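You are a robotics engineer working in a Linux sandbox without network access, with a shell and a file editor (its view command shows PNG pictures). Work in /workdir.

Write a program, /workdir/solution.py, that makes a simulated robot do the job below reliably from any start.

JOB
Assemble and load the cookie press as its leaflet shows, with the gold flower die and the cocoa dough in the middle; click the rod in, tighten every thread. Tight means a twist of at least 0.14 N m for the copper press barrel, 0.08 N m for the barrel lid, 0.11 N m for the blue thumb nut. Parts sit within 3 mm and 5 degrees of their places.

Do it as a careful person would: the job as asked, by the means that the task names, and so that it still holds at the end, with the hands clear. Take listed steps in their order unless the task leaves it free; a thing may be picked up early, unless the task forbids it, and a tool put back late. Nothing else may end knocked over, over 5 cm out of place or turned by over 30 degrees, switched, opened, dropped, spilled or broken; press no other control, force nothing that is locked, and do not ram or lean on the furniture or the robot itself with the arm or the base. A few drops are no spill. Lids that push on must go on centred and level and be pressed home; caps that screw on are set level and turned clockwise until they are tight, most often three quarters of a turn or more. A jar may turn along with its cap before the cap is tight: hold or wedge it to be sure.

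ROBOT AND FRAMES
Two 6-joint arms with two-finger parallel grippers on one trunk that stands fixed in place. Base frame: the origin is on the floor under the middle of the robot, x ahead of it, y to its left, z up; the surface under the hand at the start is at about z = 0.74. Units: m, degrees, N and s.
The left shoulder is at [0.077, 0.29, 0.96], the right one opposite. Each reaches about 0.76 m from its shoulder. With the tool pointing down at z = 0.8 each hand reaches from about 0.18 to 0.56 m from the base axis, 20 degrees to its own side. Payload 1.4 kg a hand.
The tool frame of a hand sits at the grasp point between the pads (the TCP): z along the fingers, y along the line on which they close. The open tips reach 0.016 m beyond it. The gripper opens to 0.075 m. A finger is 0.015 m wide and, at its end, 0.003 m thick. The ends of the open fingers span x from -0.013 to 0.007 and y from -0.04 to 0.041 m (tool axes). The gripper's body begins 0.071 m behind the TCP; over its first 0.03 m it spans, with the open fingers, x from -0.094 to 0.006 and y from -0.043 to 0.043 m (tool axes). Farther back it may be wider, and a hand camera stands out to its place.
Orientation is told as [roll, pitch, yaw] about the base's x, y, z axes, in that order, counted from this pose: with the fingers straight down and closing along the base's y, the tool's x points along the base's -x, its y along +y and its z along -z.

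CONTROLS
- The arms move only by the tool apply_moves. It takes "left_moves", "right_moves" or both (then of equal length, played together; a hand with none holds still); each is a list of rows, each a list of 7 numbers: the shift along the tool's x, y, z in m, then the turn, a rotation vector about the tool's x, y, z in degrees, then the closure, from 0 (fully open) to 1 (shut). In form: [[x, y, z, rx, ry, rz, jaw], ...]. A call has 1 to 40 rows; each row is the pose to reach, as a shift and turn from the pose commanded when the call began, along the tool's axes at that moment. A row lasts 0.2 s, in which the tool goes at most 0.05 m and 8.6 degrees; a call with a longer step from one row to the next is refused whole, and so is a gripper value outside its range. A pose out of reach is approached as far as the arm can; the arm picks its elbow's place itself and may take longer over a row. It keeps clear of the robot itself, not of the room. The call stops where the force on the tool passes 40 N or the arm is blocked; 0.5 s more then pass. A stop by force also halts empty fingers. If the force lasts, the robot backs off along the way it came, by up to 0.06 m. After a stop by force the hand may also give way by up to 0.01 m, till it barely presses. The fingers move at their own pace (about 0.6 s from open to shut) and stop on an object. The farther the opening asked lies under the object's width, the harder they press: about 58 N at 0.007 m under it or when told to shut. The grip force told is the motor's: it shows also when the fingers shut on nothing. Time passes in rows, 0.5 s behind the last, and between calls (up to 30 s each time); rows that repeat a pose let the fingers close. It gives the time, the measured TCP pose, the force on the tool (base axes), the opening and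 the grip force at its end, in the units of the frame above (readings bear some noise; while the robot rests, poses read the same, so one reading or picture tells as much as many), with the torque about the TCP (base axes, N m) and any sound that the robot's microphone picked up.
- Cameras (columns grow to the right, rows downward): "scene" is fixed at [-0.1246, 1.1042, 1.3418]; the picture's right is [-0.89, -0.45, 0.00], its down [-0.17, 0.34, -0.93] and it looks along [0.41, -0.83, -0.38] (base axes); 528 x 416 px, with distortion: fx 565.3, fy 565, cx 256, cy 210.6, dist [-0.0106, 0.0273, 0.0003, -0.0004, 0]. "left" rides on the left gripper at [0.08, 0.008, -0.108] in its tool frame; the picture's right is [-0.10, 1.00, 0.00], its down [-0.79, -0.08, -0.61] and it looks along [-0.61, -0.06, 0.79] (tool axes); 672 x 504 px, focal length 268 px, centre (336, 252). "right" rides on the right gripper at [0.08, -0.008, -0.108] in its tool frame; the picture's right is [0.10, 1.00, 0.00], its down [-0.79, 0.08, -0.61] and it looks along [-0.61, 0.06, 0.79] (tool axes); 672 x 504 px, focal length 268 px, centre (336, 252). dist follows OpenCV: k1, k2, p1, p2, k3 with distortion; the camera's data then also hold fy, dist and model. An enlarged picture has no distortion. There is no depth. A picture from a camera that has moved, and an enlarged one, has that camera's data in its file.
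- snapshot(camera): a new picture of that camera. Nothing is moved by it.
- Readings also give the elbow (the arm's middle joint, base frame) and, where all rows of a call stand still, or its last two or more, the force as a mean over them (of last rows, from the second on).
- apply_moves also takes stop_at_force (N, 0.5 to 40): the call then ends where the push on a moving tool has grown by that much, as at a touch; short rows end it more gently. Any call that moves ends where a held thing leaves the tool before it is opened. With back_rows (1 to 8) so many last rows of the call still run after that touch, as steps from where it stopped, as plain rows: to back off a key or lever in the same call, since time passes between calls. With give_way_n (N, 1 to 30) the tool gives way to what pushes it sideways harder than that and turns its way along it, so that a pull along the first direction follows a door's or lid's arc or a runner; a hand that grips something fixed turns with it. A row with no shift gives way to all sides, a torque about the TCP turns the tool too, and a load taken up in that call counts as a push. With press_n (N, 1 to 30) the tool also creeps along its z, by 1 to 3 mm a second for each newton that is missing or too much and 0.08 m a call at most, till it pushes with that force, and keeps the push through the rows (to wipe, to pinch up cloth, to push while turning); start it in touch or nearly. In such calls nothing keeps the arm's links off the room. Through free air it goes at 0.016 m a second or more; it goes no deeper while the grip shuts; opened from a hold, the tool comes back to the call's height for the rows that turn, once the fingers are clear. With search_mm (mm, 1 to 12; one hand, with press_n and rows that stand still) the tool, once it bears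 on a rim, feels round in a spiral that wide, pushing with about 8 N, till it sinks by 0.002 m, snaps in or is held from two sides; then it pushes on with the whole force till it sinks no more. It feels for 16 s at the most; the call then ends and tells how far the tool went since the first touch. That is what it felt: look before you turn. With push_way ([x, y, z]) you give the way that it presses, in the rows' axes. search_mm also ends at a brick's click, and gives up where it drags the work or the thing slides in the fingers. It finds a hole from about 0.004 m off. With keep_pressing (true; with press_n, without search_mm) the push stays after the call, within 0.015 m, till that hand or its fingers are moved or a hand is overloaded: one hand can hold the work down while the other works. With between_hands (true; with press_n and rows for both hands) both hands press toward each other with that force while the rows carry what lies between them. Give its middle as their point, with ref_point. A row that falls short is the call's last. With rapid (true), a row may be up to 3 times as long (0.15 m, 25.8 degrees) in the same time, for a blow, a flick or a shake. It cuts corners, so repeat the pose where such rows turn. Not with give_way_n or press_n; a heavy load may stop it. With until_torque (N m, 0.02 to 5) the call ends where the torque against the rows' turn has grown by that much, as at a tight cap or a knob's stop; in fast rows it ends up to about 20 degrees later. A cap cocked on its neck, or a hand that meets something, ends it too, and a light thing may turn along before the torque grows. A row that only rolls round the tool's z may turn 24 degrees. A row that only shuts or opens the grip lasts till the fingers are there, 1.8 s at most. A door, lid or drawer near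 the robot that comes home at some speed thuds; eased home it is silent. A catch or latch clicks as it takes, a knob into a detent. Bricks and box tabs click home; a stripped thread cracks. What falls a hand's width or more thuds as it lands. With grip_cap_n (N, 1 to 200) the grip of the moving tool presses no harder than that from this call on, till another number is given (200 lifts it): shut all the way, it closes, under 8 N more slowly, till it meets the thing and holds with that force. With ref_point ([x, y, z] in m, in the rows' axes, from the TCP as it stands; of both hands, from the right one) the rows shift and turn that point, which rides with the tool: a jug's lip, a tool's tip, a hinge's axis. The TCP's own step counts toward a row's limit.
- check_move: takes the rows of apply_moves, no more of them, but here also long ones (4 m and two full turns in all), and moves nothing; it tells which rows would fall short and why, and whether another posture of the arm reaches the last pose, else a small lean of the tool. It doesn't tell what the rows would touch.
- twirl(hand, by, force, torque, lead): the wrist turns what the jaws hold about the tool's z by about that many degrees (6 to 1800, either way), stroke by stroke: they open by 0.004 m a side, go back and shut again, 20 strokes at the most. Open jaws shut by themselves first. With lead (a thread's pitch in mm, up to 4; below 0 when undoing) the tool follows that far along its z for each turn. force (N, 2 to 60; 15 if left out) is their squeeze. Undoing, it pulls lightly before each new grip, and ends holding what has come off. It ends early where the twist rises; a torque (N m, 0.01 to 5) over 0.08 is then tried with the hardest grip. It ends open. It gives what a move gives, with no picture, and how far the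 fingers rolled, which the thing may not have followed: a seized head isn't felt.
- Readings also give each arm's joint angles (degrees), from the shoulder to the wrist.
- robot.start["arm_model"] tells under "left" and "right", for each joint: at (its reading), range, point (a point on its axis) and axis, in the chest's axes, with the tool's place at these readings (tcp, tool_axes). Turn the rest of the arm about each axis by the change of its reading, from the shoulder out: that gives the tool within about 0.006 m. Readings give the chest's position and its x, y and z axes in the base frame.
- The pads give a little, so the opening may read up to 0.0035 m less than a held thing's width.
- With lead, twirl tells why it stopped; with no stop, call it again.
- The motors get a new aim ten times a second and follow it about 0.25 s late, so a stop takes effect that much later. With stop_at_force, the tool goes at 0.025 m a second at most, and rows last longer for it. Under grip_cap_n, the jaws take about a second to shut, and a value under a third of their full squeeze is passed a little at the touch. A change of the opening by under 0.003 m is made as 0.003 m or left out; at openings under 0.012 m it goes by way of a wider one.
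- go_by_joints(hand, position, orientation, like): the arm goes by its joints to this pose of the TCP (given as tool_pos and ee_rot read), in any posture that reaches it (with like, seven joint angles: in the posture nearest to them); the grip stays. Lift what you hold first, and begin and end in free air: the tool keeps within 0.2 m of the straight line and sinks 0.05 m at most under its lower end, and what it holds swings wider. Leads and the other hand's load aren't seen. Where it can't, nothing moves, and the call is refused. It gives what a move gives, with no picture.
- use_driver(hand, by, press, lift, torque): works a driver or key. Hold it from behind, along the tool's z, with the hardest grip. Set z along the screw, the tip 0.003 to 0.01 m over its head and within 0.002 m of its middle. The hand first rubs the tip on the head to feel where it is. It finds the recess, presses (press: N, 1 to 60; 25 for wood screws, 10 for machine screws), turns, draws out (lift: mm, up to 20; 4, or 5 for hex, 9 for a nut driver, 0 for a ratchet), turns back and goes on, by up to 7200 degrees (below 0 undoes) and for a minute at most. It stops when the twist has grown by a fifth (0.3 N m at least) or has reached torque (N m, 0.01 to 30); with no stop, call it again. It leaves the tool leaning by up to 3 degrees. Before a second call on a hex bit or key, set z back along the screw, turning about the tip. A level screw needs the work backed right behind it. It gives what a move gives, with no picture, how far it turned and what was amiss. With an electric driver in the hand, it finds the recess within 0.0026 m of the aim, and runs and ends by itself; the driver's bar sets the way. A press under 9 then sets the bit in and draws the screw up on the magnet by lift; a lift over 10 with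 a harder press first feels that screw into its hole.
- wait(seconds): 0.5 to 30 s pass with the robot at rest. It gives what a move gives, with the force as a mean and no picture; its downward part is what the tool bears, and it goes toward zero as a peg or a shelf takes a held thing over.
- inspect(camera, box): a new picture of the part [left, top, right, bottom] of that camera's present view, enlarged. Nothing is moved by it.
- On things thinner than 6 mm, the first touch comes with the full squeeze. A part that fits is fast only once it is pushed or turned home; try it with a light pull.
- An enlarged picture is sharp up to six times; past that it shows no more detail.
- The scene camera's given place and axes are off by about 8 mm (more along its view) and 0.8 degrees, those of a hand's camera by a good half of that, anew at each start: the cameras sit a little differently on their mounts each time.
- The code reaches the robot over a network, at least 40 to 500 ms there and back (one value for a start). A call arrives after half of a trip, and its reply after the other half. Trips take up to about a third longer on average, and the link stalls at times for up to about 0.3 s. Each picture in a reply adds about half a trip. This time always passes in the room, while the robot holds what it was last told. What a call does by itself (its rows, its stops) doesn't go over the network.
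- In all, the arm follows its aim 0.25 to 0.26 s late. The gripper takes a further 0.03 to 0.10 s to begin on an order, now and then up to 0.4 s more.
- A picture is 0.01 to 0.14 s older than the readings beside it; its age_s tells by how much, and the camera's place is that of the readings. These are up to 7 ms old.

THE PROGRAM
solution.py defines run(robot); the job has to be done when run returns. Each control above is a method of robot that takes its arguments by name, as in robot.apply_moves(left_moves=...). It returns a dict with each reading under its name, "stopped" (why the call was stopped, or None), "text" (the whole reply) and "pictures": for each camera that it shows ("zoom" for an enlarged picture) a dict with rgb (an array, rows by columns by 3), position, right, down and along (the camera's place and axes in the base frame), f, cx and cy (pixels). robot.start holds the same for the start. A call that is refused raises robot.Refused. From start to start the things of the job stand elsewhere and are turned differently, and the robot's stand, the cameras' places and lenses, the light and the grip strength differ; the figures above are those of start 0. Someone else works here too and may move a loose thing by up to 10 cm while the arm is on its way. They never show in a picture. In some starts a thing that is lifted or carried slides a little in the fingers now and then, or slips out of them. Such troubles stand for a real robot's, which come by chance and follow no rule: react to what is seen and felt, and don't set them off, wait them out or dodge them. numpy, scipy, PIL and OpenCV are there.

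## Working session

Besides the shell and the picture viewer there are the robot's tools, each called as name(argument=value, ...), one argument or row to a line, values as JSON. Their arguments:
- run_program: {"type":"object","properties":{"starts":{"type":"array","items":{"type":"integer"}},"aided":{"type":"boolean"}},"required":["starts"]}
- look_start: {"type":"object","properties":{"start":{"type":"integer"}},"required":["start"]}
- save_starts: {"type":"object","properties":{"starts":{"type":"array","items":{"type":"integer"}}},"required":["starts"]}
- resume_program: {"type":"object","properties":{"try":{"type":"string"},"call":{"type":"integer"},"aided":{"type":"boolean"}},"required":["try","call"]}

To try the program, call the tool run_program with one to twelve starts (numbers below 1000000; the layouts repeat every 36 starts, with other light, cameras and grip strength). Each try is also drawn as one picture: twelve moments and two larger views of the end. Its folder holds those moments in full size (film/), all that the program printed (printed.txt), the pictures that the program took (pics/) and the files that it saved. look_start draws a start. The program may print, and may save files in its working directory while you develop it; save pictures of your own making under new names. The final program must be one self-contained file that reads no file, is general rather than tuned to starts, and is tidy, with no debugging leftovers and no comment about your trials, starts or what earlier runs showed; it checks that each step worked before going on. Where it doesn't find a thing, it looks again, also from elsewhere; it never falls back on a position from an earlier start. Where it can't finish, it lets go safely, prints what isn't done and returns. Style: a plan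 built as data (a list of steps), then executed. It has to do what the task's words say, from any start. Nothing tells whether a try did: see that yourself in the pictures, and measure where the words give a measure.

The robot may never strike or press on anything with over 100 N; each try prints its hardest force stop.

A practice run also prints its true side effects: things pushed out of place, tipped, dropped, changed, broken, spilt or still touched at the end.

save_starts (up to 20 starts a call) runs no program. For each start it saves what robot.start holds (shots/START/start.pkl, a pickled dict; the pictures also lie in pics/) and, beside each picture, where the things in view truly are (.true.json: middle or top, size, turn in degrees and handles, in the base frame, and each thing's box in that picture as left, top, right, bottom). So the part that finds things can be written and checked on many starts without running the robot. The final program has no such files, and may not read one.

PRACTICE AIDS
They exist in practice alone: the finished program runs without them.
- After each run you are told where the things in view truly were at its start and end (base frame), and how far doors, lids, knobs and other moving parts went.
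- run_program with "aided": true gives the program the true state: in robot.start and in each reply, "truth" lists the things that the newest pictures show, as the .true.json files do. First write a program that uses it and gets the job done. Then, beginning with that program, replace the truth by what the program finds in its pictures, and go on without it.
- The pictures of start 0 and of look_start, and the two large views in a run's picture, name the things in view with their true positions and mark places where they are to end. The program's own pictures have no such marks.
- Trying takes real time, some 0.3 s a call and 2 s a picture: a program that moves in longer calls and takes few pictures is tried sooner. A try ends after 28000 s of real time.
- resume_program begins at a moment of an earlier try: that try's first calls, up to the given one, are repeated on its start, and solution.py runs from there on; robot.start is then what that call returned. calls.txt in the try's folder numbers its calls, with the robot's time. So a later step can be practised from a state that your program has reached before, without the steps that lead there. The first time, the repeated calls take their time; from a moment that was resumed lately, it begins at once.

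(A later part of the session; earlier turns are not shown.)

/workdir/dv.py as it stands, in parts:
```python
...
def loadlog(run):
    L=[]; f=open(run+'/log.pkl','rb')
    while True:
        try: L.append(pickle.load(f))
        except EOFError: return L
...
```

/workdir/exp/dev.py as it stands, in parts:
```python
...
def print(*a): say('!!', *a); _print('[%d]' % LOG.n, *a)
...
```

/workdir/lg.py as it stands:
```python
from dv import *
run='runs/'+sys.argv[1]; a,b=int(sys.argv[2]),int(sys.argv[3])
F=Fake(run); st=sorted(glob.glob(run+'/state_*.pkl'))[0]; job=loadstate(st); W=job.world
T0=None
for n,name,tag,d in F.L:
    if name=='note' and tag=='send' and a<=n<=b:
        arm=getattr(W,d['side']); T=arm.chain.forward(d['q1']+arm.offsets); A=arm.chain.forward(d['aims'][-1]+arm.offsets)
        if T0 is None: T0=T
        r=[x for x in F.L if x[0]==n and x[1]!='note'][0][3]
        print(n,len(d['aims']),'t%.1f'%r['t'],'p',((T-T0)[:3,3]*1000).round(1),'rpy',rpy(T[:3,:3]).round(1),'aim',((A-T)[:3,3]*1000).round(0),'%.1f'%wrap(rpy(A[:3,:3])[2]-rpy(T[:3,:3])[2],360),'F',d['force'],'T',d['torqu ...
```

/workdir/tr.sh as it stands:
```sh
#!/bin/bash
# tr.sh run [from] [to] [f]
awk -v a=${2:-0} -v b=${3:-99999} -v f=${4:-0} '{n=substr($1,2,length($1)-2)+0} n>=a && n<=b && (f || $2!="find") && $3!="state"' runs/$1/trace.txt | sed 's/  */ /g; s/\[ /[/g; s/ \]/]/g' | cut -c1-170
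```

resume_program(
  try="089_start75",
  call=330,
  aided=true,
)

```text
start 75: the program ran to its end; ended at 573 s after 90 calls; force stops 0; side effects: none; picture: runs/092_start75/film.png
truly, at the start (base frame, m): cookie press foot middle [0.469, 0.137, 0.756], turned 152.0 degrees; flower die middle [0.485, 0.322, 0.763], turned -90.0 degrees; honey dough round middle [0.497, -0.088, 0.759], turned -91.0 degrees; cocoa dough round middle [0.436, -0.051, 0.759], turned -91.0 degrees; honey dough round middle [0.435, -0.122, 0.759], turned -91.0 degrees; press piston middle [0.423, 0.422, 0.753], turned -57.0 degrees; press handle middle [0.675, 0.021, 0.746], turned 65.0 degrees; copper press barrel middle [0.598, 0.19, 0.765], turned -47.0 degrees; piston rod middle [0.588, -0.041, 0.795], turned -88.0 degrees; barrel lid middle [0.37, 0.24, 0.751], turned 87.0 degrees; blue thumb nut middle [0.482, 0.036, 0.748], turned 32.0 degrees; star die middle [0.405, 0.322, 0.763], turned -90.0 degrees; die holder middle [0.485, 0.322, 0.75], turned -90.0 degrees; dough plate middle [0.456, -0.087, 0.746], turned -91.0 degrees; sugar bee middle [0.595, 0.51, 0.764], turned 0.0 degrees; ribbon die middle [0.565, 0.322, 0.763], turned -90.0 degrees
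truly, at the end (base frame, m): cookie press foot middle [0.363, 0.143, 0.756], turned 138.0 degrees; honey dough round middle [0.362, 0.142, 0.834], turned -109.0 degrees; press piston middle [0.362, 0.144, 0.861], turned -85.0 degrees; press handle middle [0.675, 0.021, 0.746], turned 65.0 degrees; copper press barrel middle [0.363, 0.143, 0.82], turned 66.0 degrees; piston rod middle [0.588, -0.041, 0.795], turned -88.0 degrees; barrel lid middle [0.37, 0.24, 0.751], turned 87.0 degrees; blue thumb nut middle [0.543, 0.038, 0.748], turned 33.0 degrees; star die middle [0.405, 0.322, 0.763], turned -90.0 degrees; die holder middle [0.485, 0.322, 0.75], turned -90.0 degrees; dough plate middle [0.456, -0.087, 0.746], turned -91.0 degrees; ribbon die middle [0.565, 0.322, 0.763], turned -90.0 degrees; rod holder middle [0.588, -0.041, 0.756], turned -88.0 degrees
```

```bash
cd /workdir; ./tr.sh 092_start75 330 430 1 | cut -c1-200
```

```text
[332] find honey sup 0.50 seen 86 shift [1.01 0.59 1.69] turn [-0.79 0.75 -0.01]
[332] find honey sup 0.73 seen 92 shift [0.26 -0.12 4.48] turn [-8.1 10.01 -0.28]
[332] the dough has caught on the barrel's rim
[341] lower from 6.0 to -9.0 reached 0.0 off [3.2 3.76] tilt 1.2 F [2.1 1.4 -1.]
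[344] find honey sup 0.80 seen 159 shift [0.74 0.24 1.91] turn [-0.02 -0.05 0.]
[345] true honey [0.429, 0.051, 0.755] yaw -93.0 tilt 0 [0.74, 0.769]
[345] true barrel [0.363, 0.143, 0.82] yaw 66.0 tilt 0 [0.764, 0.876]
[348] find honey sup 0.85 seen 154 shift [-4.84 -2.45 -0.04] turn [-0.24 -0.09 0.]
[351] find honey sup 0.80 seen 152 shift [0.46 0.11 -0.64] turn [-0.05 -0.15 0.]
[364] find honey sup 0.83 seen 144 shift [0.3 -0.17 -0.02] turn [-0.14 -1.43 0.01]
[364] take honey left cost 1.8 lean 0 w 38.4 f 3.4 grip err [-2.25 0.18 0.05] [0.09 1.79 0.24]
[366] find honey sup 0.82 seen 142 shift [-0.05 0.02 0.09] turn [-0.09 -0.13 -0.]
[367] find foot sup 0.89 seen 891 shift [-1.25 -0.1 0.08] turn [0.1 0.27 -0.]
[370] find honey sup 0.84 seen 143 shift [0. -0.02 -0.04] turn [0.4 1.08 -0.01]
[370] find press sup 0.84 seen 334 shift [-1.38 -2.66 0.64] turn [-0.13 0.09 0.]
[370] sight honey shift [-1.14 -2.33 0.66] at [2.99 1.1 144.81]
[372] find honey sup 0.84 seen 143 shift [-0.01 0.02 0.03] turn [0.07 0.09 -0.01]
[372] find press sup 0.88 seen 358 shift [0.71 -0.02 0.35] turn [-0.11 0.03 0.]
[372] sight honey shift [0.79 0.26 0.35] at [0.66 -0.51 140.25]
[379] lower from 142.6 to 125.6 reached 125.2 off [0.2 -0.41] tilt 0.1 F [2.4 -1.1 0.3]
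[380] find honey sup 0.82 seen 106 shift [-0.36 0.15 0.25] turn [0.51 1.17 -0.]
[384] find foot sup 0.91 seen 342 shift [-0.33 2.31 0.05] turn [-0.12 -0.03 0.]
[385] find honey sup 0.99 seen 150 shift [0.07 -0.61 1.5] turn [0.14 0.33 -0.01]
[385] in_place honey True [0.28 -0.51 80.31] tilt 0.1
[387] find piston sup 0.80 seen 451 shift [1.29 2.08 -0.26] turn [0.09 0.03 -0.]
[389] find piston sup 0.92 seen 376 shift [0.23 -0.17 -0.21] turn [0. -0.09 -0.]
[393] find piston sup 0.87 seen 327 shift [0.21 -0.09 0.78] turn [0.21 -0.28 0.]
[393] take piston left cost 1.7 lean 0 w 16.7 f 25.0 grip err [-0.68 0.11 0.36] [-0.18 0.26 0.25]
[395] find piston sup 0.83 seen 327 shift [0. 0.01 -0.07] turn [0.06 0.08 -0.]
[396] find foot sup 0.89 seen 901 shift [-0.69 -2.4 0.42] turn [0.08 0.06 -0.]
[399] find piston sup 0.83 seen 325 shift [-0.08 0.03 0.04] turn [0.05 0.2 0.]
[399] find press sup 0.91 seen 397 shift [0.45 0.53 0.36] turn [-0. 0. -0.]
[399] sight piston shift [0.46 0.53 0.36] at [-0.22 -0.62 143.38]
[403] find piston sup 0.83 seen 325 shift [0. -0.01 -0.02] turn [0.01 0.02 -0.]
[403] find press sup 0.91 seen 379 shift [0.47 0.51 0.26] turn [-0.04 -0.01 0.]
[403] sight piston shift [0.46 0.62 0.26] at [1.21 -1.47 141.93]
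[406] find piston sup 0.83 seen 325 shift [-0.01 0.01 0.04] turn [-0.02 -0.02 0.]
[406] find press sup 0.91 seen 377 shift [-0.14 -0.02 -0.39] turn [-0.13 0.04 0.]
[406] sight piston shift [-0.03 0.3 -0.38] at [1.44 -1.35 141.83]
[416] lower from 142.0 to 121.0 reached 121.5 off [-1.11 0.29] tilt 0.8 F [-1.8 1. -1.5]
[419] find foot sup 0.89 seen 831 shift [0.03 -0.14 0.78] turn [-0.13 -0.06 0.]
[420] find piston sup 0.90 seen 282 shift [-0.79 0.53 0.2] turn [0.12 0.56 0.]
[420] in_place piston True [-1. 0.05 108.43] tilt 0.2
```

```bash
cd /workdir && python3 - <<'EOF'
from dv import *
last=None
for n,name,kw,r in loadlog('runs/092_start75'):
    if name!='note':
        for t in r.get('truth') or []:
            if 'nut' in t['name'] and t['centre']!=last:
                last=t['centre'];print(n,name,t['centre'],t['yaw'],r.get('left_tool_pos'),r.get('right_tool_pos'))
EOF
python3 lg.py 092_start75 331 352 | cut -c1-160
```

```text
0 start [0.482, 0.036, 0.748] 32.0 [0.2887, 0.406, 0.9794] [0.3583, 0.145, 0.9006]
346 apply_moves [0.543, 0.038, 0.748] 33.0 [0.2888, 0.4059, 0.9793] [0.2899, -0.4071, 0.9812]Traceback (most recent call last):
  File "/workdir/lg.py", line 3, in <module>
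    F=Fake(run); st=sorted(glob.glob(run+'/state_*.pkl'))[0]; job=loadstate(st); W=job.world
  File "/workdir/dv.py", line 18, in __init__
    s.L=loadlog(run); s.start=dict(s.L[0][3]); s.start['pictures']={h:picdata(f'{run}/pics/000_{h}.png') for h in ('left','right')}
                                                                      ~~~~~~~^^^^^^^^^^^^^^^^^^^^^^^^^^^
  File "/workdir/dv.py", line 7, in picdata
    d=json.load(open(f[:-4]+'.json')); d['rgb']=np.array(Image.open(f).convert('RGB')); return d
                ~~~~^^^^^^^^^^^^^^^^
FileNotFoundError: [Errno 2] No such file or directory: 'runs/092_start75/pics/000_left.json'
```

```bash
cd /workdir && cat t85.py | head -30; grep -h '!!' runs/0[6-8]*_start*/trace.txt | sed 's/^\[[0-9]*\] //' | sed 's/[0-9.]\+/N/g' | cut -c1-90 | sort | uniq -c | sort -rn | head -50
```

```text
from dv import *
import re
n=0
for run in sorted(glob.glob('runs/0[6-9]*')):
    if not os.path.exists(run+'/trace.txt'): continue
    s=open(run+'/trace.txt').read()
    if '== step 0' not in s: continue
    n+=1
    ev=re.findall(r'\[(\d+)\] !! (\w+ \w+): .*(held thing left|not in the fingers)',s)
    if not ev: continue
    L=loadlog(run) if os.path.exists(run+'/log.pkl') else []
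    for c,step,why in ev:
        c=int(c); calls={x[0]:x for x in L if x[1] in('apply_moves',)}
        take=[int(k) for k in re.findall(r'\[(\d+)\]\s+take ',s) if int(k)<=c]
        out=''
        if calls:
            k=max(k for k in calls if k<=c); side='left' if 'left_moves' in calls[k][2] else 'right'
            out='z %.0f'%((calls[k][3][side+'_tool_pos'][2]-.74)*1000)
        print(run[5:],c,step,why[:8],'calls since take',c-take[-1] if take else None,out,'done' if 'done t' in s else 'FAIL')
print(n)
     64 !! done t N real N
     15 !! insert honey: the honey is not where it was
     15 !! insert handle: the handle is not where it was
     12 !! screw nut: the other hand cannot reach the rod
     12 !! insert barrel: the foot is not where it was
     12 !! click rod: the hand cannot get over the rod
     11 !! insert rod: the rod is not where it was
     11 !! insert barrel: the barrel is not where it was
      8 !! screw lid: the lid is not screwed home
      7 !! stand foot: the foot is not where it was
      7 !! gap N aim N after [-N  N N]  None
      7 !! click rod: the rod did not click
      7 !! -N N rod top in tool [-N   N -N]
      6 !! insert nut: the left arm has no free way
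      6 !! insert honey: the left arm was stopped: stopped in row N (left hand): the held thing le
      6 !! insert handle: the left arm was stopped: out of reach
      6 !! align rod: the other hand cannot reach the rod
      6 !! D N gap N after N  
      5 !! insert piston: the foot is not under the hand
      5 !! insert lid: the left arm was stopped: out of reach
      5 !! insert lid: row N steps farther than a row can; nothing moved
      5 !! insert honey: neither hand can get at the honey
      5 !! insert die: the die is not between the fingers
      5 !! insert barrel: the left arm was stopped: stopped in row N (left hand): the held thing l
      5 !! D N snap at N False
      4 !! screw lid: the lid is not where it was
      4 !! insert honey: the honey is not in the fingers
      4 !! insert barrel: the left arm has no free way
      4 !! insert barrel: the barrel lies the other way round
      4 !! gap N aim N after [-N -N N]  None
      4 !! gap N aim N after [ N -N N]  None
      4 !! Not done from insert honey
      4 !! Not done from insert barrel
      3 !! insert honey: the honey is not to be seen anywhere
      3 !! end at -N False stopped in row N (left hand): the force on the tool passed its limit at
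      3 !! drop N heard: thud
      3 !! Not done from insert rod
      3 !! Not done from insert handle
      3 !! Not done from click rod
      3 !! -N -N rod top in tool [-N  -N -N]
      2 !! while letting go: the left arm was stopped: out of reach
      2 !! insert rod: the rod is not in its place
      2 !! insert rod: the rod does not go in
      2 !! insert piston: the piston is not where it was
      2 !! insert handle: the handle is not in its place
      2 !! insert cocoa: the cocoa is not where it was
      2 !! gap N aim N after [ N   N N]  None
      2 !! end at N False stopped in row N (left hand): the force on the tool passed its limit at 
      2 !! Not done from screw nut
      2 !! Not done from screw lid
```

```bash
cd /workdir && cat src/eyes.py src/sight.py
```

```text
SURVEY = {
    "left": [(2, 14, 76, 71, 101, -87), (60, -7, 109, 74, 119, -69), (13, 2, 91, 80, 92, -13), (12, 23, 65, 81, 83, -13),
             (38, -6, 85, 81, 98, 21), (-3, 8, 88, 77, 81, 34), (22, -10, 101, 81, 87, 39), (40, 11, 85, 80, 94, 73),
             (3, 20, 61, 80, 74, 83), (10, 46, 58, 76, 90, 55), (45, 45, 58, 76, 100, -40), (-11, 45, 60, 80, 75, -80)],
    "right": [(45, 1, 101, 51, 112, -82), (62, 8, 82, 64, 114, -80), (20, 11, 72, 78, 87, -47), (37, 20, 69, 76, 88, -16),
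              (41, 37, 41, 81, 76, 37), (34, 28, 60, 81, 66, 50), (39, 18, 76, 79, 80, 50), (13, 9, 88, 70, 60, 53),
              (58, 20, 66, 74, 90, 54), (35, 46, 58, 76, 90, 55), (57, 45, 58, 76, 100, -40), (22, 45, 60, 80, 75, -80)],
}
FROM_AFAR = np.array([0.003, 0.003, 0.0015, 0.01, 0.01, 0.12])
DIE_SEATS = [pose([x, 0, 0.02]) for x in (-0.08, 0, 0.08)]


class Eyes:
    """Finding the things on the table."""

    def __init__(self, world):
        self.world = world

    def look_round(self, arm, postures):
        pictures = []
        self.world.park(self.world.other(arm))
        for q in np.radians(postures):
            if not arm.held:
                arm.open_on_the_way(0.075)
            if self.world.clearance(arm, q[None])[0] > 0.03:
                self.world.travel(arm, arm.chain.forward(q))
                pictures.append(arm.picture())
        return pictures

    def landmark(self, thing, pictures):
        """Sightings of a thing in pictures whose poses are still some degrees off: those on which most of them agree."""
        found = []
        for picture in pictures:
            for T, score in patches([picture], LOOKS[thing.name], 2):
                way = T[:3, 3] - picture.T[:3, 3]
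                side = unit(np.cross(way, UP))
                thing.T = T
                fit = self.world.find(picture, thing, [0.004, 0.004, 0.06 * np.linalg.norm(way), 0.04, 0.04, 0.04],
                                      np.array([side, np.cross(unit(way), side), unit(way)]).T, count=2)
                if fit and fit.support > 0.55:
                    found.append((picture, fit, score * (fit.support - 0.5)))
        thing.T = None
        if not found:
            return []
        places = np.array([fit.T[:2, 3] for _, fit, _ in found])
        near = spatial.distance.cdist(places, places) < 0.045
        agreed = near[np.argmax(near @ [weight for _, _, weight in found])]
        thing.T = pose([*np.median(places[agreed], 0), TABLE])
        return [(picture, thing, apply(inv(picture.T), thing.middle(fit.T))) for (picture, fit, _), ok in zip(found, agreed) if ok]

    def fits(self, thing, T, pictures, count):
        """Fits of a thing, put at T, in the pictures that show that place best."""
        i, j = np.rint((T[:2, 3] - GRID[0, 0]) / CELL).astype(int).clip(8, np.array(GRID.shape[:2]) - 9)
        weights = [from_above(picture, 0.012)[1][i - 8:i + 9, j - 8:j + 9].min() for picture in pictures]
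        thing.T = T
        found = [(pictures[k], self.world.find(pictures[k], thing, FROM_AFAR, count=1))
                 for k in np.argsort(weights)[::-1][:count] if weights[k] > 0]
        return [(picture, fit) for picture, fit in found if fit]

    def weigh(self, thing, guess, pictures):
        """How well the edges bear out a thing near a guessed pose, and the pose that they agree on."""
        found = [fit for _, fit in self.fits(thing, guess, pictures, 5)]
        if not found:
            return 0.0, guess
        turn = np.median([rotvec(fit.T[:3, :3] @ guess[:3, :3].T)[2] for fit in found])
        shift = np.median([thing.middle(fit.T) for fit in found], 0) - thing.middle(guess)
        return np.mean([fit.merit for fit in found]), shifted(turned(guess, turn * UP, thing.middle(guess)), shift * [1, 1, 0])

    def search(self, thing, pictures, near=None):
        """Find a thing by its colour and check it by its edges; near is a place and a distance to keep to."""
        look, before = LOOKS[thing.name], thing.T
        taken = [other for other in self.world.standing() if other is not thing and other.name not in BEDS.get(thing.name, ())
                 and not (thing.name == "foot" and other in self.world.pressed)]
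        best = look.least, None
        for T, score in patches(pictures, look, 10, near):
            if any(other.distance(T[:3, 3] + look.height * UP) < 0.004 for other in taken):
                continue
            T = shifted(T, self.world.ground(thing, T[:3, 3]) * UP)
            tries = [self.weigh(thing, T @ lie, pictures) for lie in look.lies]
            tries.append(self.weigh(thing, max(tries, key=first)[1], pictures))
            best = max(best, *[(merit + 0.2 * score, T) for merit, T in tries], key=first)
            if best[0] > 0.88:
                break
        thing.T = before
        if best[1] is not None:
            self.world.move(thing, best[1])
        return best[1] is not None

    def look_for(self, thing):
        """Find a thing again, from those postures first that look at where it was."""
        last, pictures = thing.middle(), []

        def askance(arm, posture):
            seen = apply(inv(arm.chain.forward(np.radians(posture)) @ arm.mount), last)
            return np.linalg.norm(seen[:2]) / max(seen[2], 0.01) + 4 * np.linalg.norm(seen)

        views = {arm: sorted(SURVEY[arm.side], key=lambda posture: askance(arm, posture)) for arm in self.world.arms}
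        nearer, farther = sorted(views, key=lambda arm: (bool(arm.held), askance(arm, views[arm][0])))
        for arm, postures, near in ((nearer, views[nearer][:4], (last, 0.14)), (nearer, views[nearer][4:], (last, 0.25)),
                                    (farther, views[farther], None)):
            pictures += self.look_round(arm, postures)
            if pictures and self.search(thing, pictures, near):
                return True
        return False

    def take_stock(self, pictures):
        """Calibrate the arms and find everything in the pictures. Gives the names of what is missing."""
        world = self.world
        world.things = [Thing(name) for name in ("foot", "lid", "nut")]
        sightings = [sighting for thing in world.things for sighting in self.landmark(thing, pictures)]
        if len(sightings) < 8:
            return ["foot"]
        world.calibrate(sightings, pictures)
        world.things, missing = [], []
        for name in ("die holder", "plate", "cocoa", "honey", "honey", "foot", "lid", "nut", "barrel", "rod holder", "handle", "piston"):
            thing = Thing(name)
            if name == "die holder":
                thing.body += [(DIE, seat) for seat in DIE_SEATS]
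            bed = [other for other in world.things if other.name in BEDS.get(name, ())]
            if not self.search(thing, pictures, (bed[0].T[:3, 3], 0.075) if bed else None):
                missing.append(name)
                continue
            world.things.append(thing)
            if name == "die holder":
                self.sort_dies(thing, pictures)
            if name == "rod holder":
                world.things.append(Thing("rod", shifted(thing.T, 0.008 * UP)))
        marks = [thing for thing in world.things if thing.name not in ("rod", "barrel", "plate", "die holder")]
        world.calibrate([(picture, thing, apply(inv(picture.T), thing.middle(fit.T))) for thing in marks
                         for picture, fit in self.fits(thing, thing.T, pictures, 24) if fit.support > 0.55], pictures)
        for thing in world.things:
            if thing.name in ("barrel", "plate", "die holder"):
                self.search(thing, pictures, (thing.middle(), 0.03))
        if not missing:
            world.named("rod").T[:2, 3] = world.named("rod holder").T[:2, 3]
        self.map_table(pictures)
        return missing

    def sort_dies(self, holder, pictures):
        gold = colour_map(pictures, LOOKS["die"].height, LOOKS["die"].colour)[0]
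        seats = [holder.T @ seat for seat in DIE_SEATS]
        seats.sort(key=lambda T: -gold[np.linalg.norm(GRID - T[:2, 3], axis=-1) < 0.02].mean())
        holder.body = holder.body[:1]
        self.world.things += [Thing(name, T) for name, T in zip(("die", "other die", "other die"), seats)]

    def map_table(self, pictures):
        """The table's outline, and blocks for whatever else stands on it: a large one is the leaflet, leaning back."""
        share, weight = colour_map(pictures, 0.0, bare)
        free = cv2.morphologyEx(np.uint8(share > 0.5), cv2.MORPH_OPEN, np.ones((5, 5)))
        labels, _ = ndimage.label(free)
        top = labels == np.argmax(np.bincount(labels[labels > 0]))
        self.world.table = spatial.ConvexHull(GRID[top]).equations
        known = np.zeros(top.shape, np.uint8)
        for thing in self.world.things:
            cv2.fillConvexPoly(known, cv2.convexHull(np.int32((thing.corners()[:, :2] - GRID[0, 0]) / CELL)[:, ::-1].copy()), 1)
        rest = (share < 0.3) & (weight > 0.05) & (self.world.inside(GRID) > 0.006) & (cv2.dilate(known, np.ones((7, 7))) == 0)
        labels, count = ndimage.label(cv2.morphologyEx(np.uint8(rest), cv2.MORPH_OPEN, np.ones((9, 9))))
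        for cells in (GRID[labels == k + 1] for k in range(count)):
            plan = cells[spatial.ConvexHull(cells).vertices] * 1000
            height = 265 if np.ptp(cells[:, 1]) > 0.25 and len(cells) * CELL ** 2 > 0.025 else 45
            corners = np.vstack([np.c_[plan, np.zeros(len(plan))], np.c_[plan + [0.55 * height, 0], np.full(len(plan), height)]])
            self.world.things.append(Thing("clutter", pose(TABLE * UP), [Block(corners)]))


CELL = 0.003
GRID = np.dstack(np.meshgrid(np.arange(0.12, 0.9, CELL), np.arange(-0.42, 0.68, CELL), indexing="ij"))


def over(value, limit, softness=0.06):
    return 0.5 + 0.5 * np.tanh((value - limit) / softness)


def from_above(picture, height):
    """The picture laid on a level plane: colours (red/green, blue/green, brightness; logs, the table's taken off) and weights."""
    if height not in picture.maps:
        points = np.dstack([GRID, np.full(GRID.shape[:2], TABLE + height)])
        seen = apply(inv(picture.T), points)
        pixels = picture.project(seen)
        shown = picture.shows(pixels) & (seen[..., 2] > 0.03) & ~picture.hides(pixels)
        far = np.linalg.norm(seen, axis=-1)
        weight = shown * ((picture.T[2, 3] - TABLE) / far) ** 3 * 0.3 / far
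        r, g, b = np.moveaxis(np.log(picture.sample(picture.smooth(), pixels) + 8), -1, 0)
        colour = np.dstack([r - g, b - g, (r + g + b) / 3])
        middle = shown & (np.abs(GRID - [0.43, 0.15]) < [0.17, 0.28]).all(-1)
        colour -= np.median(colour[middle], 0) if middle.sum() > 300 else np.nan
        picture.maps[height] = np.float16(np.nan_to_num(colour)), np.float16(weight * np.isfinite(colour[..., 0]))
    return picture.maps[height]


def colour_map(pictures, height, test):
    """How far each cell passes a colour test, over all the pictures, and how well it was seen."""
    passed = weight = np.float32(0)
    for picture in pictures:
        colour, own = map(np.float32, from_above(picture, height))
        passed, weight = passed + test(*np.moveaxis(colour, -1, 0)) * own, weight + own
    return passed / (weight + 1e-3), weight


def patches(pictures, look, count, near=None):
    """Level poses (best first) at which a patch of the look's colour and size stands out from what is round it."""
    share, _ = colour_map(pictures, look.height, look.colour)
    length, width = look.size
    half = int((length / 2 + 0.02) / CELL)
    offsets = np.dstack(np.mgrid[-half:half + 1, -half:half + 1]) * CELL
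    yaws = np.radians(np.arange(0, 180, 1 / length if length > width else 180))
    scores = []
    for yaw in yaws:
        along, across = np.moveaxis(np.abs(offsets @ rot(yaw * UP)[:2, :2]), -1, 0)
        out = np.hypot(np.maximum(along - (length - width) / 2, 0), across) - width / 2
        inside, rim = out < -0.001, (out > 0.004) & (out < 0.016)
        scores.append(cv2.filter2D(share, -1, (inside / inside.sum() - rim / rim.sum()).astype(np.float32)))
    best, way = np.max(scores, 0), np.argmax(scores, 0)
    if near is not None:
        best[np.linalg.norm(GRID - near[0][:2], axis=-1) > near[1]] = 0
    found = []
    while len(found) < count and best.max() > 0.15:
        at = np.unravel_index(best.argmax(), best.shape)
        found.append((pose([*GRID[at], TABLE], rot(yaws[way[at]] * UP)), best[at]))
        best[np.linalg.norm(GRID - GRID[at], axis=-1) < 0.4 * length + 0.01] = 0
    return found


class Look:
    """How a thing shows from above: a test of its colour, its size and the height it shows at (mm), the least merit
    with which a patch counts as this thing, and the ways it may lie."""

    def __init__(self, colour, size, height, least, lies=(np.eye(4),)):
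        self.colour, self.least, self.lies = colour, least, lies
        self.size, self.height = np.array(size) / 1000, height / 1000


def blue(r, b, light):
    return over(b - r, 0.45)


def wooden(r, b, light):
    return over(r - b, 0.35) * over(-r, -0.36)


def bare(r, b, light):
    return over(-abs(r - b), -0.07, 0.02) * over(light, -0.7)


def lying(radius, length, slope):
    """The two ways in which a round thing lies along x, with its own x down."""
    flat = pose([0, 0, radius], rot([0, math.radians(90 - slope), 0])) @ pose([0, 0, -length / 2])
    return flat, pose(axes=rot(math.pi * UP)) @ flat


LOOKS = {
    "foot": Look(blue, (80, 80), 12, 0.57),
    "lid": Look(blue, (56, 56), 12, 0.57),
    "nut": Look(blue, (27, 27), 12, 0.65),
    "die holder": Look(lambda r, b, light: over(r - b, 0.12) / 2 + over(r - b, 0.35) / 2, (248, 60), 12, 0.64),
    "die": Look(lambda r, b, light: over(-b - r, 0.3), (47, 47), 25, 0.6),
    "plate": Look(lambda r, b, light: np.clip(0.4 + 2.5 * light + 2 * np.clip(r - b, -0.2, 0.2), -0.5, 1), (164, 164), 10, 0.7),
    "cocoa": Look(lambda r, b, light: over(r, 0.19) * over(-light, 0.22, 0.1), (39, 39), 25, 0.78),
    "honey": Look(lambda r, b, light: over(-b, 0.22) * over(light, -0.15, 0.1), (39, 39), 25, 0.7),
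    "barrel": Look(lambda r, b, light: over(r, 0.33) * over(-b, 0.22), (118, 50), 25, 0.6, lying(0.0252, 0.112, 1.5)),
    "rod holder": Look(wooden, (62, 62), 25, 0.8, spun(np.eye(4), range(0, 90, 10))),
    "handle": Look(lambda r, b, light: over(r, 0.17) * over(-light, 0.05, 0.1), (88, 20), 12, 0.74),
    "piston": Look(lambda r, b, light: np.clip(0.5 + 1.5 * light, -1, 1.5) * over(-abs(r - b), -0.2), (41, 41), 12, 0.62),
}
```

```bash
cd /workdir && python3 t85.py; cat src/planner.py
```

```text
060_start0 65 stand foot held thi calls since take 1 z 64 FAIL
060_start0 273 insert honey not in t calls since take 2 z 209 FAIL
067_start2 323 insert honey not in t calls since take 4 z 174 FAIL
067_start4 306 insert honey not in t calls since take 1 z 179 FAIL
071_start9 132 insert barrel held thi calls since take 23 z 70 done
073_start26 99 insert die held thi calls since take 1 z 67 done
078_start38 128 insert barrel held thi calls since take 21 z 70 done
078_start39 240 insert honey held thi calls since take 1 z 186 done
079_start47 309 insert honey not in t calls since take 50 z 68 FAIL
081_start53 138 insert barrel held thi calls since take 1 z 76 done
083_start56 566 insert handle held thi calls since take 1 z 95 done
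083_start57 285 insert honey held thi calls since take 1 z 208 done
083_start61 141 insert barrel held thi calls since take 1 z 104 FAIL
089_start70 236 insert honey held thi calls since take 106 z 63 done
089_start71 327 insert honey held thi calls since take 1 z 156 done
089_start76 259 insert cocoa held thi calls since take 37 z 39 done
089_start76 325 insert honey held thi calls since take 1 z 105 done
089_start79 244 insert honey held thi calls since take 1 z 146 done
97


HOLDS = np.array([pose(0.158 * UP, hand_axes(yaw, -lean)) @ pose([0, 0, -0.008]) for yaw in range(0, 360, 10) for lean in (86, 92)])
HOLD_WAY = 0.06


def azimuth(way):
    return math.degrees(math.atan2(way[1], way[0]))


class Move:
    """One way to carry a part: the arm, the part's pose as it is taken, the grasp, and the pose that it is brought to."""

    def __init__(self, cost, arm=None, start=None, grasp=None, end=None):
        self.cost, self.arm, self.start, self.grasp, self.end = cost, arm, start, grasp, end


class Planner:
    """Chooses arms, grasps and places."""

    def __init__(self, world):
        self.world = world
        self.site = None

    def awkwardness(self, arm, tools, rise, width, ignore=()):
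        """A cost for each tool pose; infinite where it, or the pose that much above it, is out of the question."""
        flat = tools.reshape(-1, 4, 4)
        both = np.stack([flat, flat + pose(rise * UP) - np.eye(4)])
        q, room = arm.chain.solve(both)
        room = room.min(0)
        sight = np.linspace(PAD, arm.mount[:3, 3], 8)[1:5]
        cost = np.full(len(flat), np.inf)
        fit = np.flatnonzero((room > 0.05) & (flat[:, 2, 2] < 0.1))
        if len(fit):
            clear = self.world.clearance(arm, q[:, fit], width, ignore=ignore, alone=True).min(0)
            lean = np.degrees(np.arccos(-flat[fit, 2, 2].clip(-1, 1)))
            camera = (both[1, fit] @ arm.mount)[:, 0, 3]
            farther = both[1, fit]
            farther[:, :2, 3] += 0.01 * unit(farther[:, :2, 3] - arm.base[:2])
            points = np.einsum("kij,nj->kni", flat[fit, :3, :3], sight) + flat[fit, None, :3, 3]
            blind = np.any([other.distance(points).min(1) < 0.003 for other in self.world.standing() if other not in ignore], 0)
            cost[fit] = np.where(clear > 0.003, (lean / 20) ** 2 + 0.02 / np.maximum(clear, 0.001) + 0.15 / room[fit]
                                 + 0.3 * q[0, fit, 5] ** 2 + 0.7 * (q[0, fit, 4] - math.pi / 2) ** 2
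                                 + 100 * np.maximum(0.18 - camera, 0) + 3 * blind + 6 * (arm.chain.solve(farther)[1] < 0.03), np.inf)
        for goal in self.world.shunned:
            cost += 8 * (np.linalg.norm((both - goal)[..., :3, :] * [1, 1, 1, 20], axis=(-1, -2)).min(0) < 0.7)
        return cost.reshape(tools.shape[:-2])

    def handling(self, arm, thing, T):
        """For each of the part's grasps: the cost of holding it at T, and the turn of T about its own axis that is best for that."""
        part = PARTS[thing.name]
        poses = T @ part.turns
        ignore = [thing] + (self.world.pressed if self.world.on_press(thing.middle(T)) else [])
        cost = self.awkwardness(arm, poses @ part.grasps[:, None], part.rise, opening_for(thing), ignore) + part.askew / 10
        return cost.min(1), poses[np.arange(len(poses)), cost.argmin(1)]

    def fitting(self, arm, thing, ends):
        """For each of the part's grasps: the cost of putting it into the press, and the best of the poses at its entry."""
        part = PARTS[thing.name]
        rise = max(self.world.top() - ends[0, 2, 3], 0) + 0.012
        cost = self.awkwardness(arm, ends @ part.grasps[:, None], rise, part.opening, [thing] + self.world.pressed)
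        cost[~part.fit] = np.inf
        return cost.min(1), ends[cost.argmin(1)]

    def best_move(self, thing, starts, ends):
        """The cheapest pairing of what handling or fitting gave for each arm."""
        moves = [Move(here[k] + there[k], arm, start[k], grasp, end[k])
                 for arm, (here, start), (there, end) in zip(self.world.arms, starts, ends)
                 for k, grasp in enumerate(PARTS[thing.name].grasps)]
        return min(moves, key=lambda move: move.cost)

    def each_arm(self, method, *arguments):
        return [method(arm, *arguments) for arm in self.world.arms]

    def free_spots(self, thing, obstacles, margin, spacing):
        points = GRID[::spacing, ::spacing].reshape(-1, 2)
        points = np.c_[points, np.full(len(points), TABLE + 0.003)]
        room = np.min([other.distance(points) for other in obstacles if other is not thing], 0)
        return points[(self.world.inside(points) > margin + 0.015) & (room > margin)] - 0.003 * UP

    def lies(self, thing, worker):
        """Poses on free spots of the table, handy for the working arm, in which a part can be left."""
        half = {"barrel": 0.03, "handle": 0.03}.get(thing.name, thing.body[0][0].radius)
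        spots = self.free_spots(thing, self.world.standing(), half + 0.018, 6)
        spots = spots[np.linalg.norm(spots - self.site, axis=1) > 0.09 + half]
        far = [np.linalg.norm(spots - arm.base, axis=1) for arm in (worker, self.world.other(worker))]
        order, chosen = np.argsort(np.abs(far[0] - 0.4) + np.maximum(far[1] - 0.48, 0) * 0.5), []
        for spot in spots[order]:
            if len(chosen) < 14 and all(np.linalg.norm(spot - other) > 0.035 for other in chosen):
                chosen.append(spot)
        if thing.name not in ("barrel", "handle"):
            return [pose(spot) for spot in chosen]
        flat = LOOKS[thing.name].lies[0]
        found = [T @ flat for spot in chosen for T in spun(pose(spot), azimuth(worker.base - spot) + np.arange(-90, 91, 30))]
        others = [other for other in self.world.standing() if other is not thing]
        return [T for T in found if min(other.distance(thing.corners(T)).min() for other in others) > 0.012
                and self.world.inside(thing.corners(T)).min() > 0.025]

    def detour(self, thing, worker, ends):
        """The best move to a free spot from which the part can then be brought to the ends; its cost counts both legs."""
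        starts, best = self.each_arm(self.handling, thing, thing.T), Move(np.inf)
        for lie in self.lies(thing, worker):
            there = self.each_arm(self.handling, thing, lie)
            move = self.best_move(thing, starts, there)
            move.cost = 3.5 + 0.3 * move.cost + self.best_move(thing, there, ends).cost
            best = min(best, move, key=lambda move: move.cost)
        return best

    def free_way(self, arm, thing, length):
        """The level shift of that length for which a hand, and a thing that may come along with it, have the most room."""
        ways = length * np.array([heading(angle) for angle in range(0, 360, 30)])
        ignore = [thing, arm.held] + self.world.pressed
        room = np.min([other.distance(thing.corners() + ways[:, None]).min(1) for other in self.world.standing() if other not in ignore], 0)
        costs = self.awkwardness(arm, np.array([shifted(arm.tool, way) for way in ways]), 0, arm.width, ignore)
        return ways[np.argmin(np.minimum(costs, 100) + 0.1 / np.maximum(room, 0.001))]

    def sweep(self, arm, thing, point, other=None, margin=0.002):
        """The widest range of yaws, clockwise, through which a hand can turn a part at a point.

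        other gives the joint angles of the other arm if it is near."""
        yaws = azimuth(point - arm.base) + np.arange(140, -141, -5)
        q, room = arm.chain.solve(spun(pose(point), yaws) @ THREADS[thing.name].grasp)
        width = PARTS[thing.name].opening
        ignore = [thing] + [near for near in self.world.standing() if np.linalg.norm((near.middle() - point)[:2]) < 0.03]
        good = (room > 0.03 + 6 * margin) & (self.world.clearance(arm, q, width, ignore=ignore, alone=True) > 0.012)
        if other is not None:
            good &= self.world.apart(arm, q, width, other) > 0.012
        runs, count = ndimage.label(good)
        return yaws[runs == np.argmax(np.bincount(runs[good]))][1:-1] if count else yaws[:0]

    def hold(self, worker, point, handles, margin=0.002):
        """For each yaw of the handle: the cost and the pose of the other hand's best hold of the rod.

        The fingers pass under the handle only from its side."""
        holder, nut = self.world.other(worker), self.world.named("nut")
        tools, costs = pose(point) @ HOLDS, np.full(len(HOLDS), np.inf)
        q, room = holder.chain.solve(np.stack([tools @ pose([0, 0, -back]) for back in (0, 0.02, HOLD_WAY)]))
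        gone = [thing for thing in self.world.things if thing.name in PARTS]
        for k in np.flatnonzero(room.min(0) > 0.03 + 3 * margin):
            clear = self.world.clearance(holder, q[:, k], PARTS["rod"].opening, ignore=gone, alone=True).min()
            strokes = self.sweep(worker, nut, point + PARTS["nut"].rest * UP, q[0, k], margin) if clear > margin else []
            if len(strokes) > 8 + 500 * margin:
                costs[k] = 80 / len(strokes) + 0.15 / room[:, k].min() + 0.01 / clear + 0.7 * (q[0, k, 4] - math.pi / 2) ** 2
        askew = np.abs(wrap(np.subtract.outer(handles, [azimuth(tool[:3, 2]) for tool in tools]) + 90, 180))
        costs = np.where(askew < 30, costs + (askew / 18) ** 2, np.inf)
        return costs.min(1), tools[costs.argmin(1)]

    def reach(self, thing, worker, parts, site=None):
        """The cost of taking a part when its turn comes: with those before it gone, and the press at the site if one is given.

        The rod cannot be put down on the way, so the same hand has to get it into the press."""
        world, now = self.world, self.world.things
        world.things = [other for other in now if other.name != "foot" and other not in parts[:parts.index(thing)]]
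        if site is not None:
            world.things.append(Thing("press", pose(site), [FOOT] if thing.name in ("die", "barrel") else WHOLE_PRESS))
        costs = []
        for arm in world.arms:
            cost = self.handling(arm, thing, thing.T)[0]
            if thing.name == "rod" and site is not None:
                ends = pose(site + PARTS["rod"].entry * UP) @ TURNS @ PARTS["rod"].grasps[:, None]
                cost = cost + self.awkwardness(arm, ends, 0.02, 0.02, world.things[-1:]).min(1) - 4 * (arm is not worker)
            costs.append(cost.min() + 4 * (arm is not worker))
        world.things = now
        return min(*costs, np.inf if thing.name == "rod" and site is not None else 60)

    def choose_site(self):
        """Where the press is built, by which arm, and the parts that have to be cleared away from there first."""
        world = self.world
        foot = world.named("foot")
        parts = [thing for name in list(PARTS)[1:] for thing in world.things if thing.name == name]
        loose = [thing for thing in parts if thing.name in ("barrel", "piston", "lid", "handle", "nut")]
        spots = self.free_spots(foot, [thing for thing in world.things if thing not in loose], 0.052, 4)
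        crowd = sum(np.clip((0.1 - thing.distance(spots + 0.005 * UP)) / 0.03, 0, 1.5) for thing in loose)
        ranked = []
        for worker in world.arms:
            far = [np.linalg.norm((spots - arm.base)[:, :2], axis=1) for arm in (worker, world.other(worker))]
            cost = ((far[0] - 0.3) / 0.035) ** 2 + (np.maximum(0.54 - far[1], 0) / 0.03) ** 2 + (np.maximum(far[1] - 0.68, 0) / 0.03) ** 2
            cost += np.maximum(0.3 - spots[:, 0], 0) / 0.03 + np.maximum(0.08 - world.inside(spots), 0) / 0.02
            ranked += [(own + crowding, own, worker, spot) for own, crowding, spot in zip(cost, crowd, spots) if own < 12]
        unhindered = {(thing, arm): self.reach(thing, arm, parts) for thing in parts for arm in {entry[2] for entry in ranked}}
        best, tried = (np.inf,), []
        for _, cost, worker, spot in sorted(ranked, key=first):
            if len(tried) >= 14 and np.isfinite(best[0]) or any(np.linalg.norm(spot - other) < 0.02 for other in tried):
                continue
            tried.append(spot)
            cost += self.hold(worker, spot, np.arange(0, 180, 10), 0.01)[0].reshape(2, -1).min(0).max()
            cost += 0.3 * self.awkwardness(worker, spun(pose(spot), SPINS) @ PARTS["foot"].grasps[1], 0.03, 0.073, loose + [foot]).min()
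            in_the_way = []
            for thing in parts if np.isfinite(cost) else []:
                reach = self.reach(thing, worker, parts, spot)
                if thing in loose and (reach > unhindered[thing, worker] + 5 or thing.distance(spot + 0.005 * UP) < 0.062):
                    in_the_way.append(thing)
                cost += 0.4 * (unhindered[thing, worker] + 6 if thing in in_the_way else reach)
            best = min(best, (cost, spot, worker, in_the_way), key=first)
        if not np.isfinite(best[0]):
            raise Trouble("there is no room to build the press")
        self.site = best[1]
        return best[2:]


def opening_for(thing):
    return 0.06 if thing.name == "handle" else PARTS[thing.name].opening
```

```bash
cd /workdir && ls runs/089_start76 | grep -v '^fit_\|^state_'; for r in 060_start0 067_start2 067_start4 079_start47; do echo $r; grep '!!' runs/$r/trace.txt | cut -c1-150 | head -8; done
```

```text
calls.txt
film
film.png
log.pkl
pics
printed.txt
solution.py
trace.txt
060_start0
[65] !! stand foot: the left arm was stopped: stopped in row 1 (left hand): the held thing left the tool; the commanded pose is now the measured one
[273] !! insert honey: the honey is not in the fingers
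[695] !! screw lid: the lid is not screwed home
[719] !! screw lid: the lid is not screwed home
[742] !! screw lid: the lid is not screwed home
[789] !! screw lid: the lid is not screwed home
[812] !! screw lid: the lid is not screwed home
[847] !! screw lid: the lid is not screwed home
067_start2
[323] !! insert honey: the honey is not in the fingers
[378] !! insert honey: neither hand can get at the honey
[378] !! insert honey: neither hand can get at the honey
[378] !! insert honey: neither hand can get at the honey
[378] !! insert honey: neither hand can get at the honey
[378] !! insert honey: neither hand can get at the honey
[379] !! Not done from insert honey
067_start4
[306] !! insert honey: the honey is not in the fingers
[320] !! insert honey: the honey is not where it was
[333] !! insert honey: the honey is not where it was
[346] !! insert honey: the honey is not where it was
[359] !! insert honey: the honey is not where it was
[372] !! insert honey: the honey is not where it was
[374] !! Not done from insert honey
079_start47
[282] !! insert honey: the honey is not where it was
[309] !! insert honey: the honey is not in the fingers
[322] !! while letting go: the honey is not where it was
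[323] !! Not done from insert honey
```

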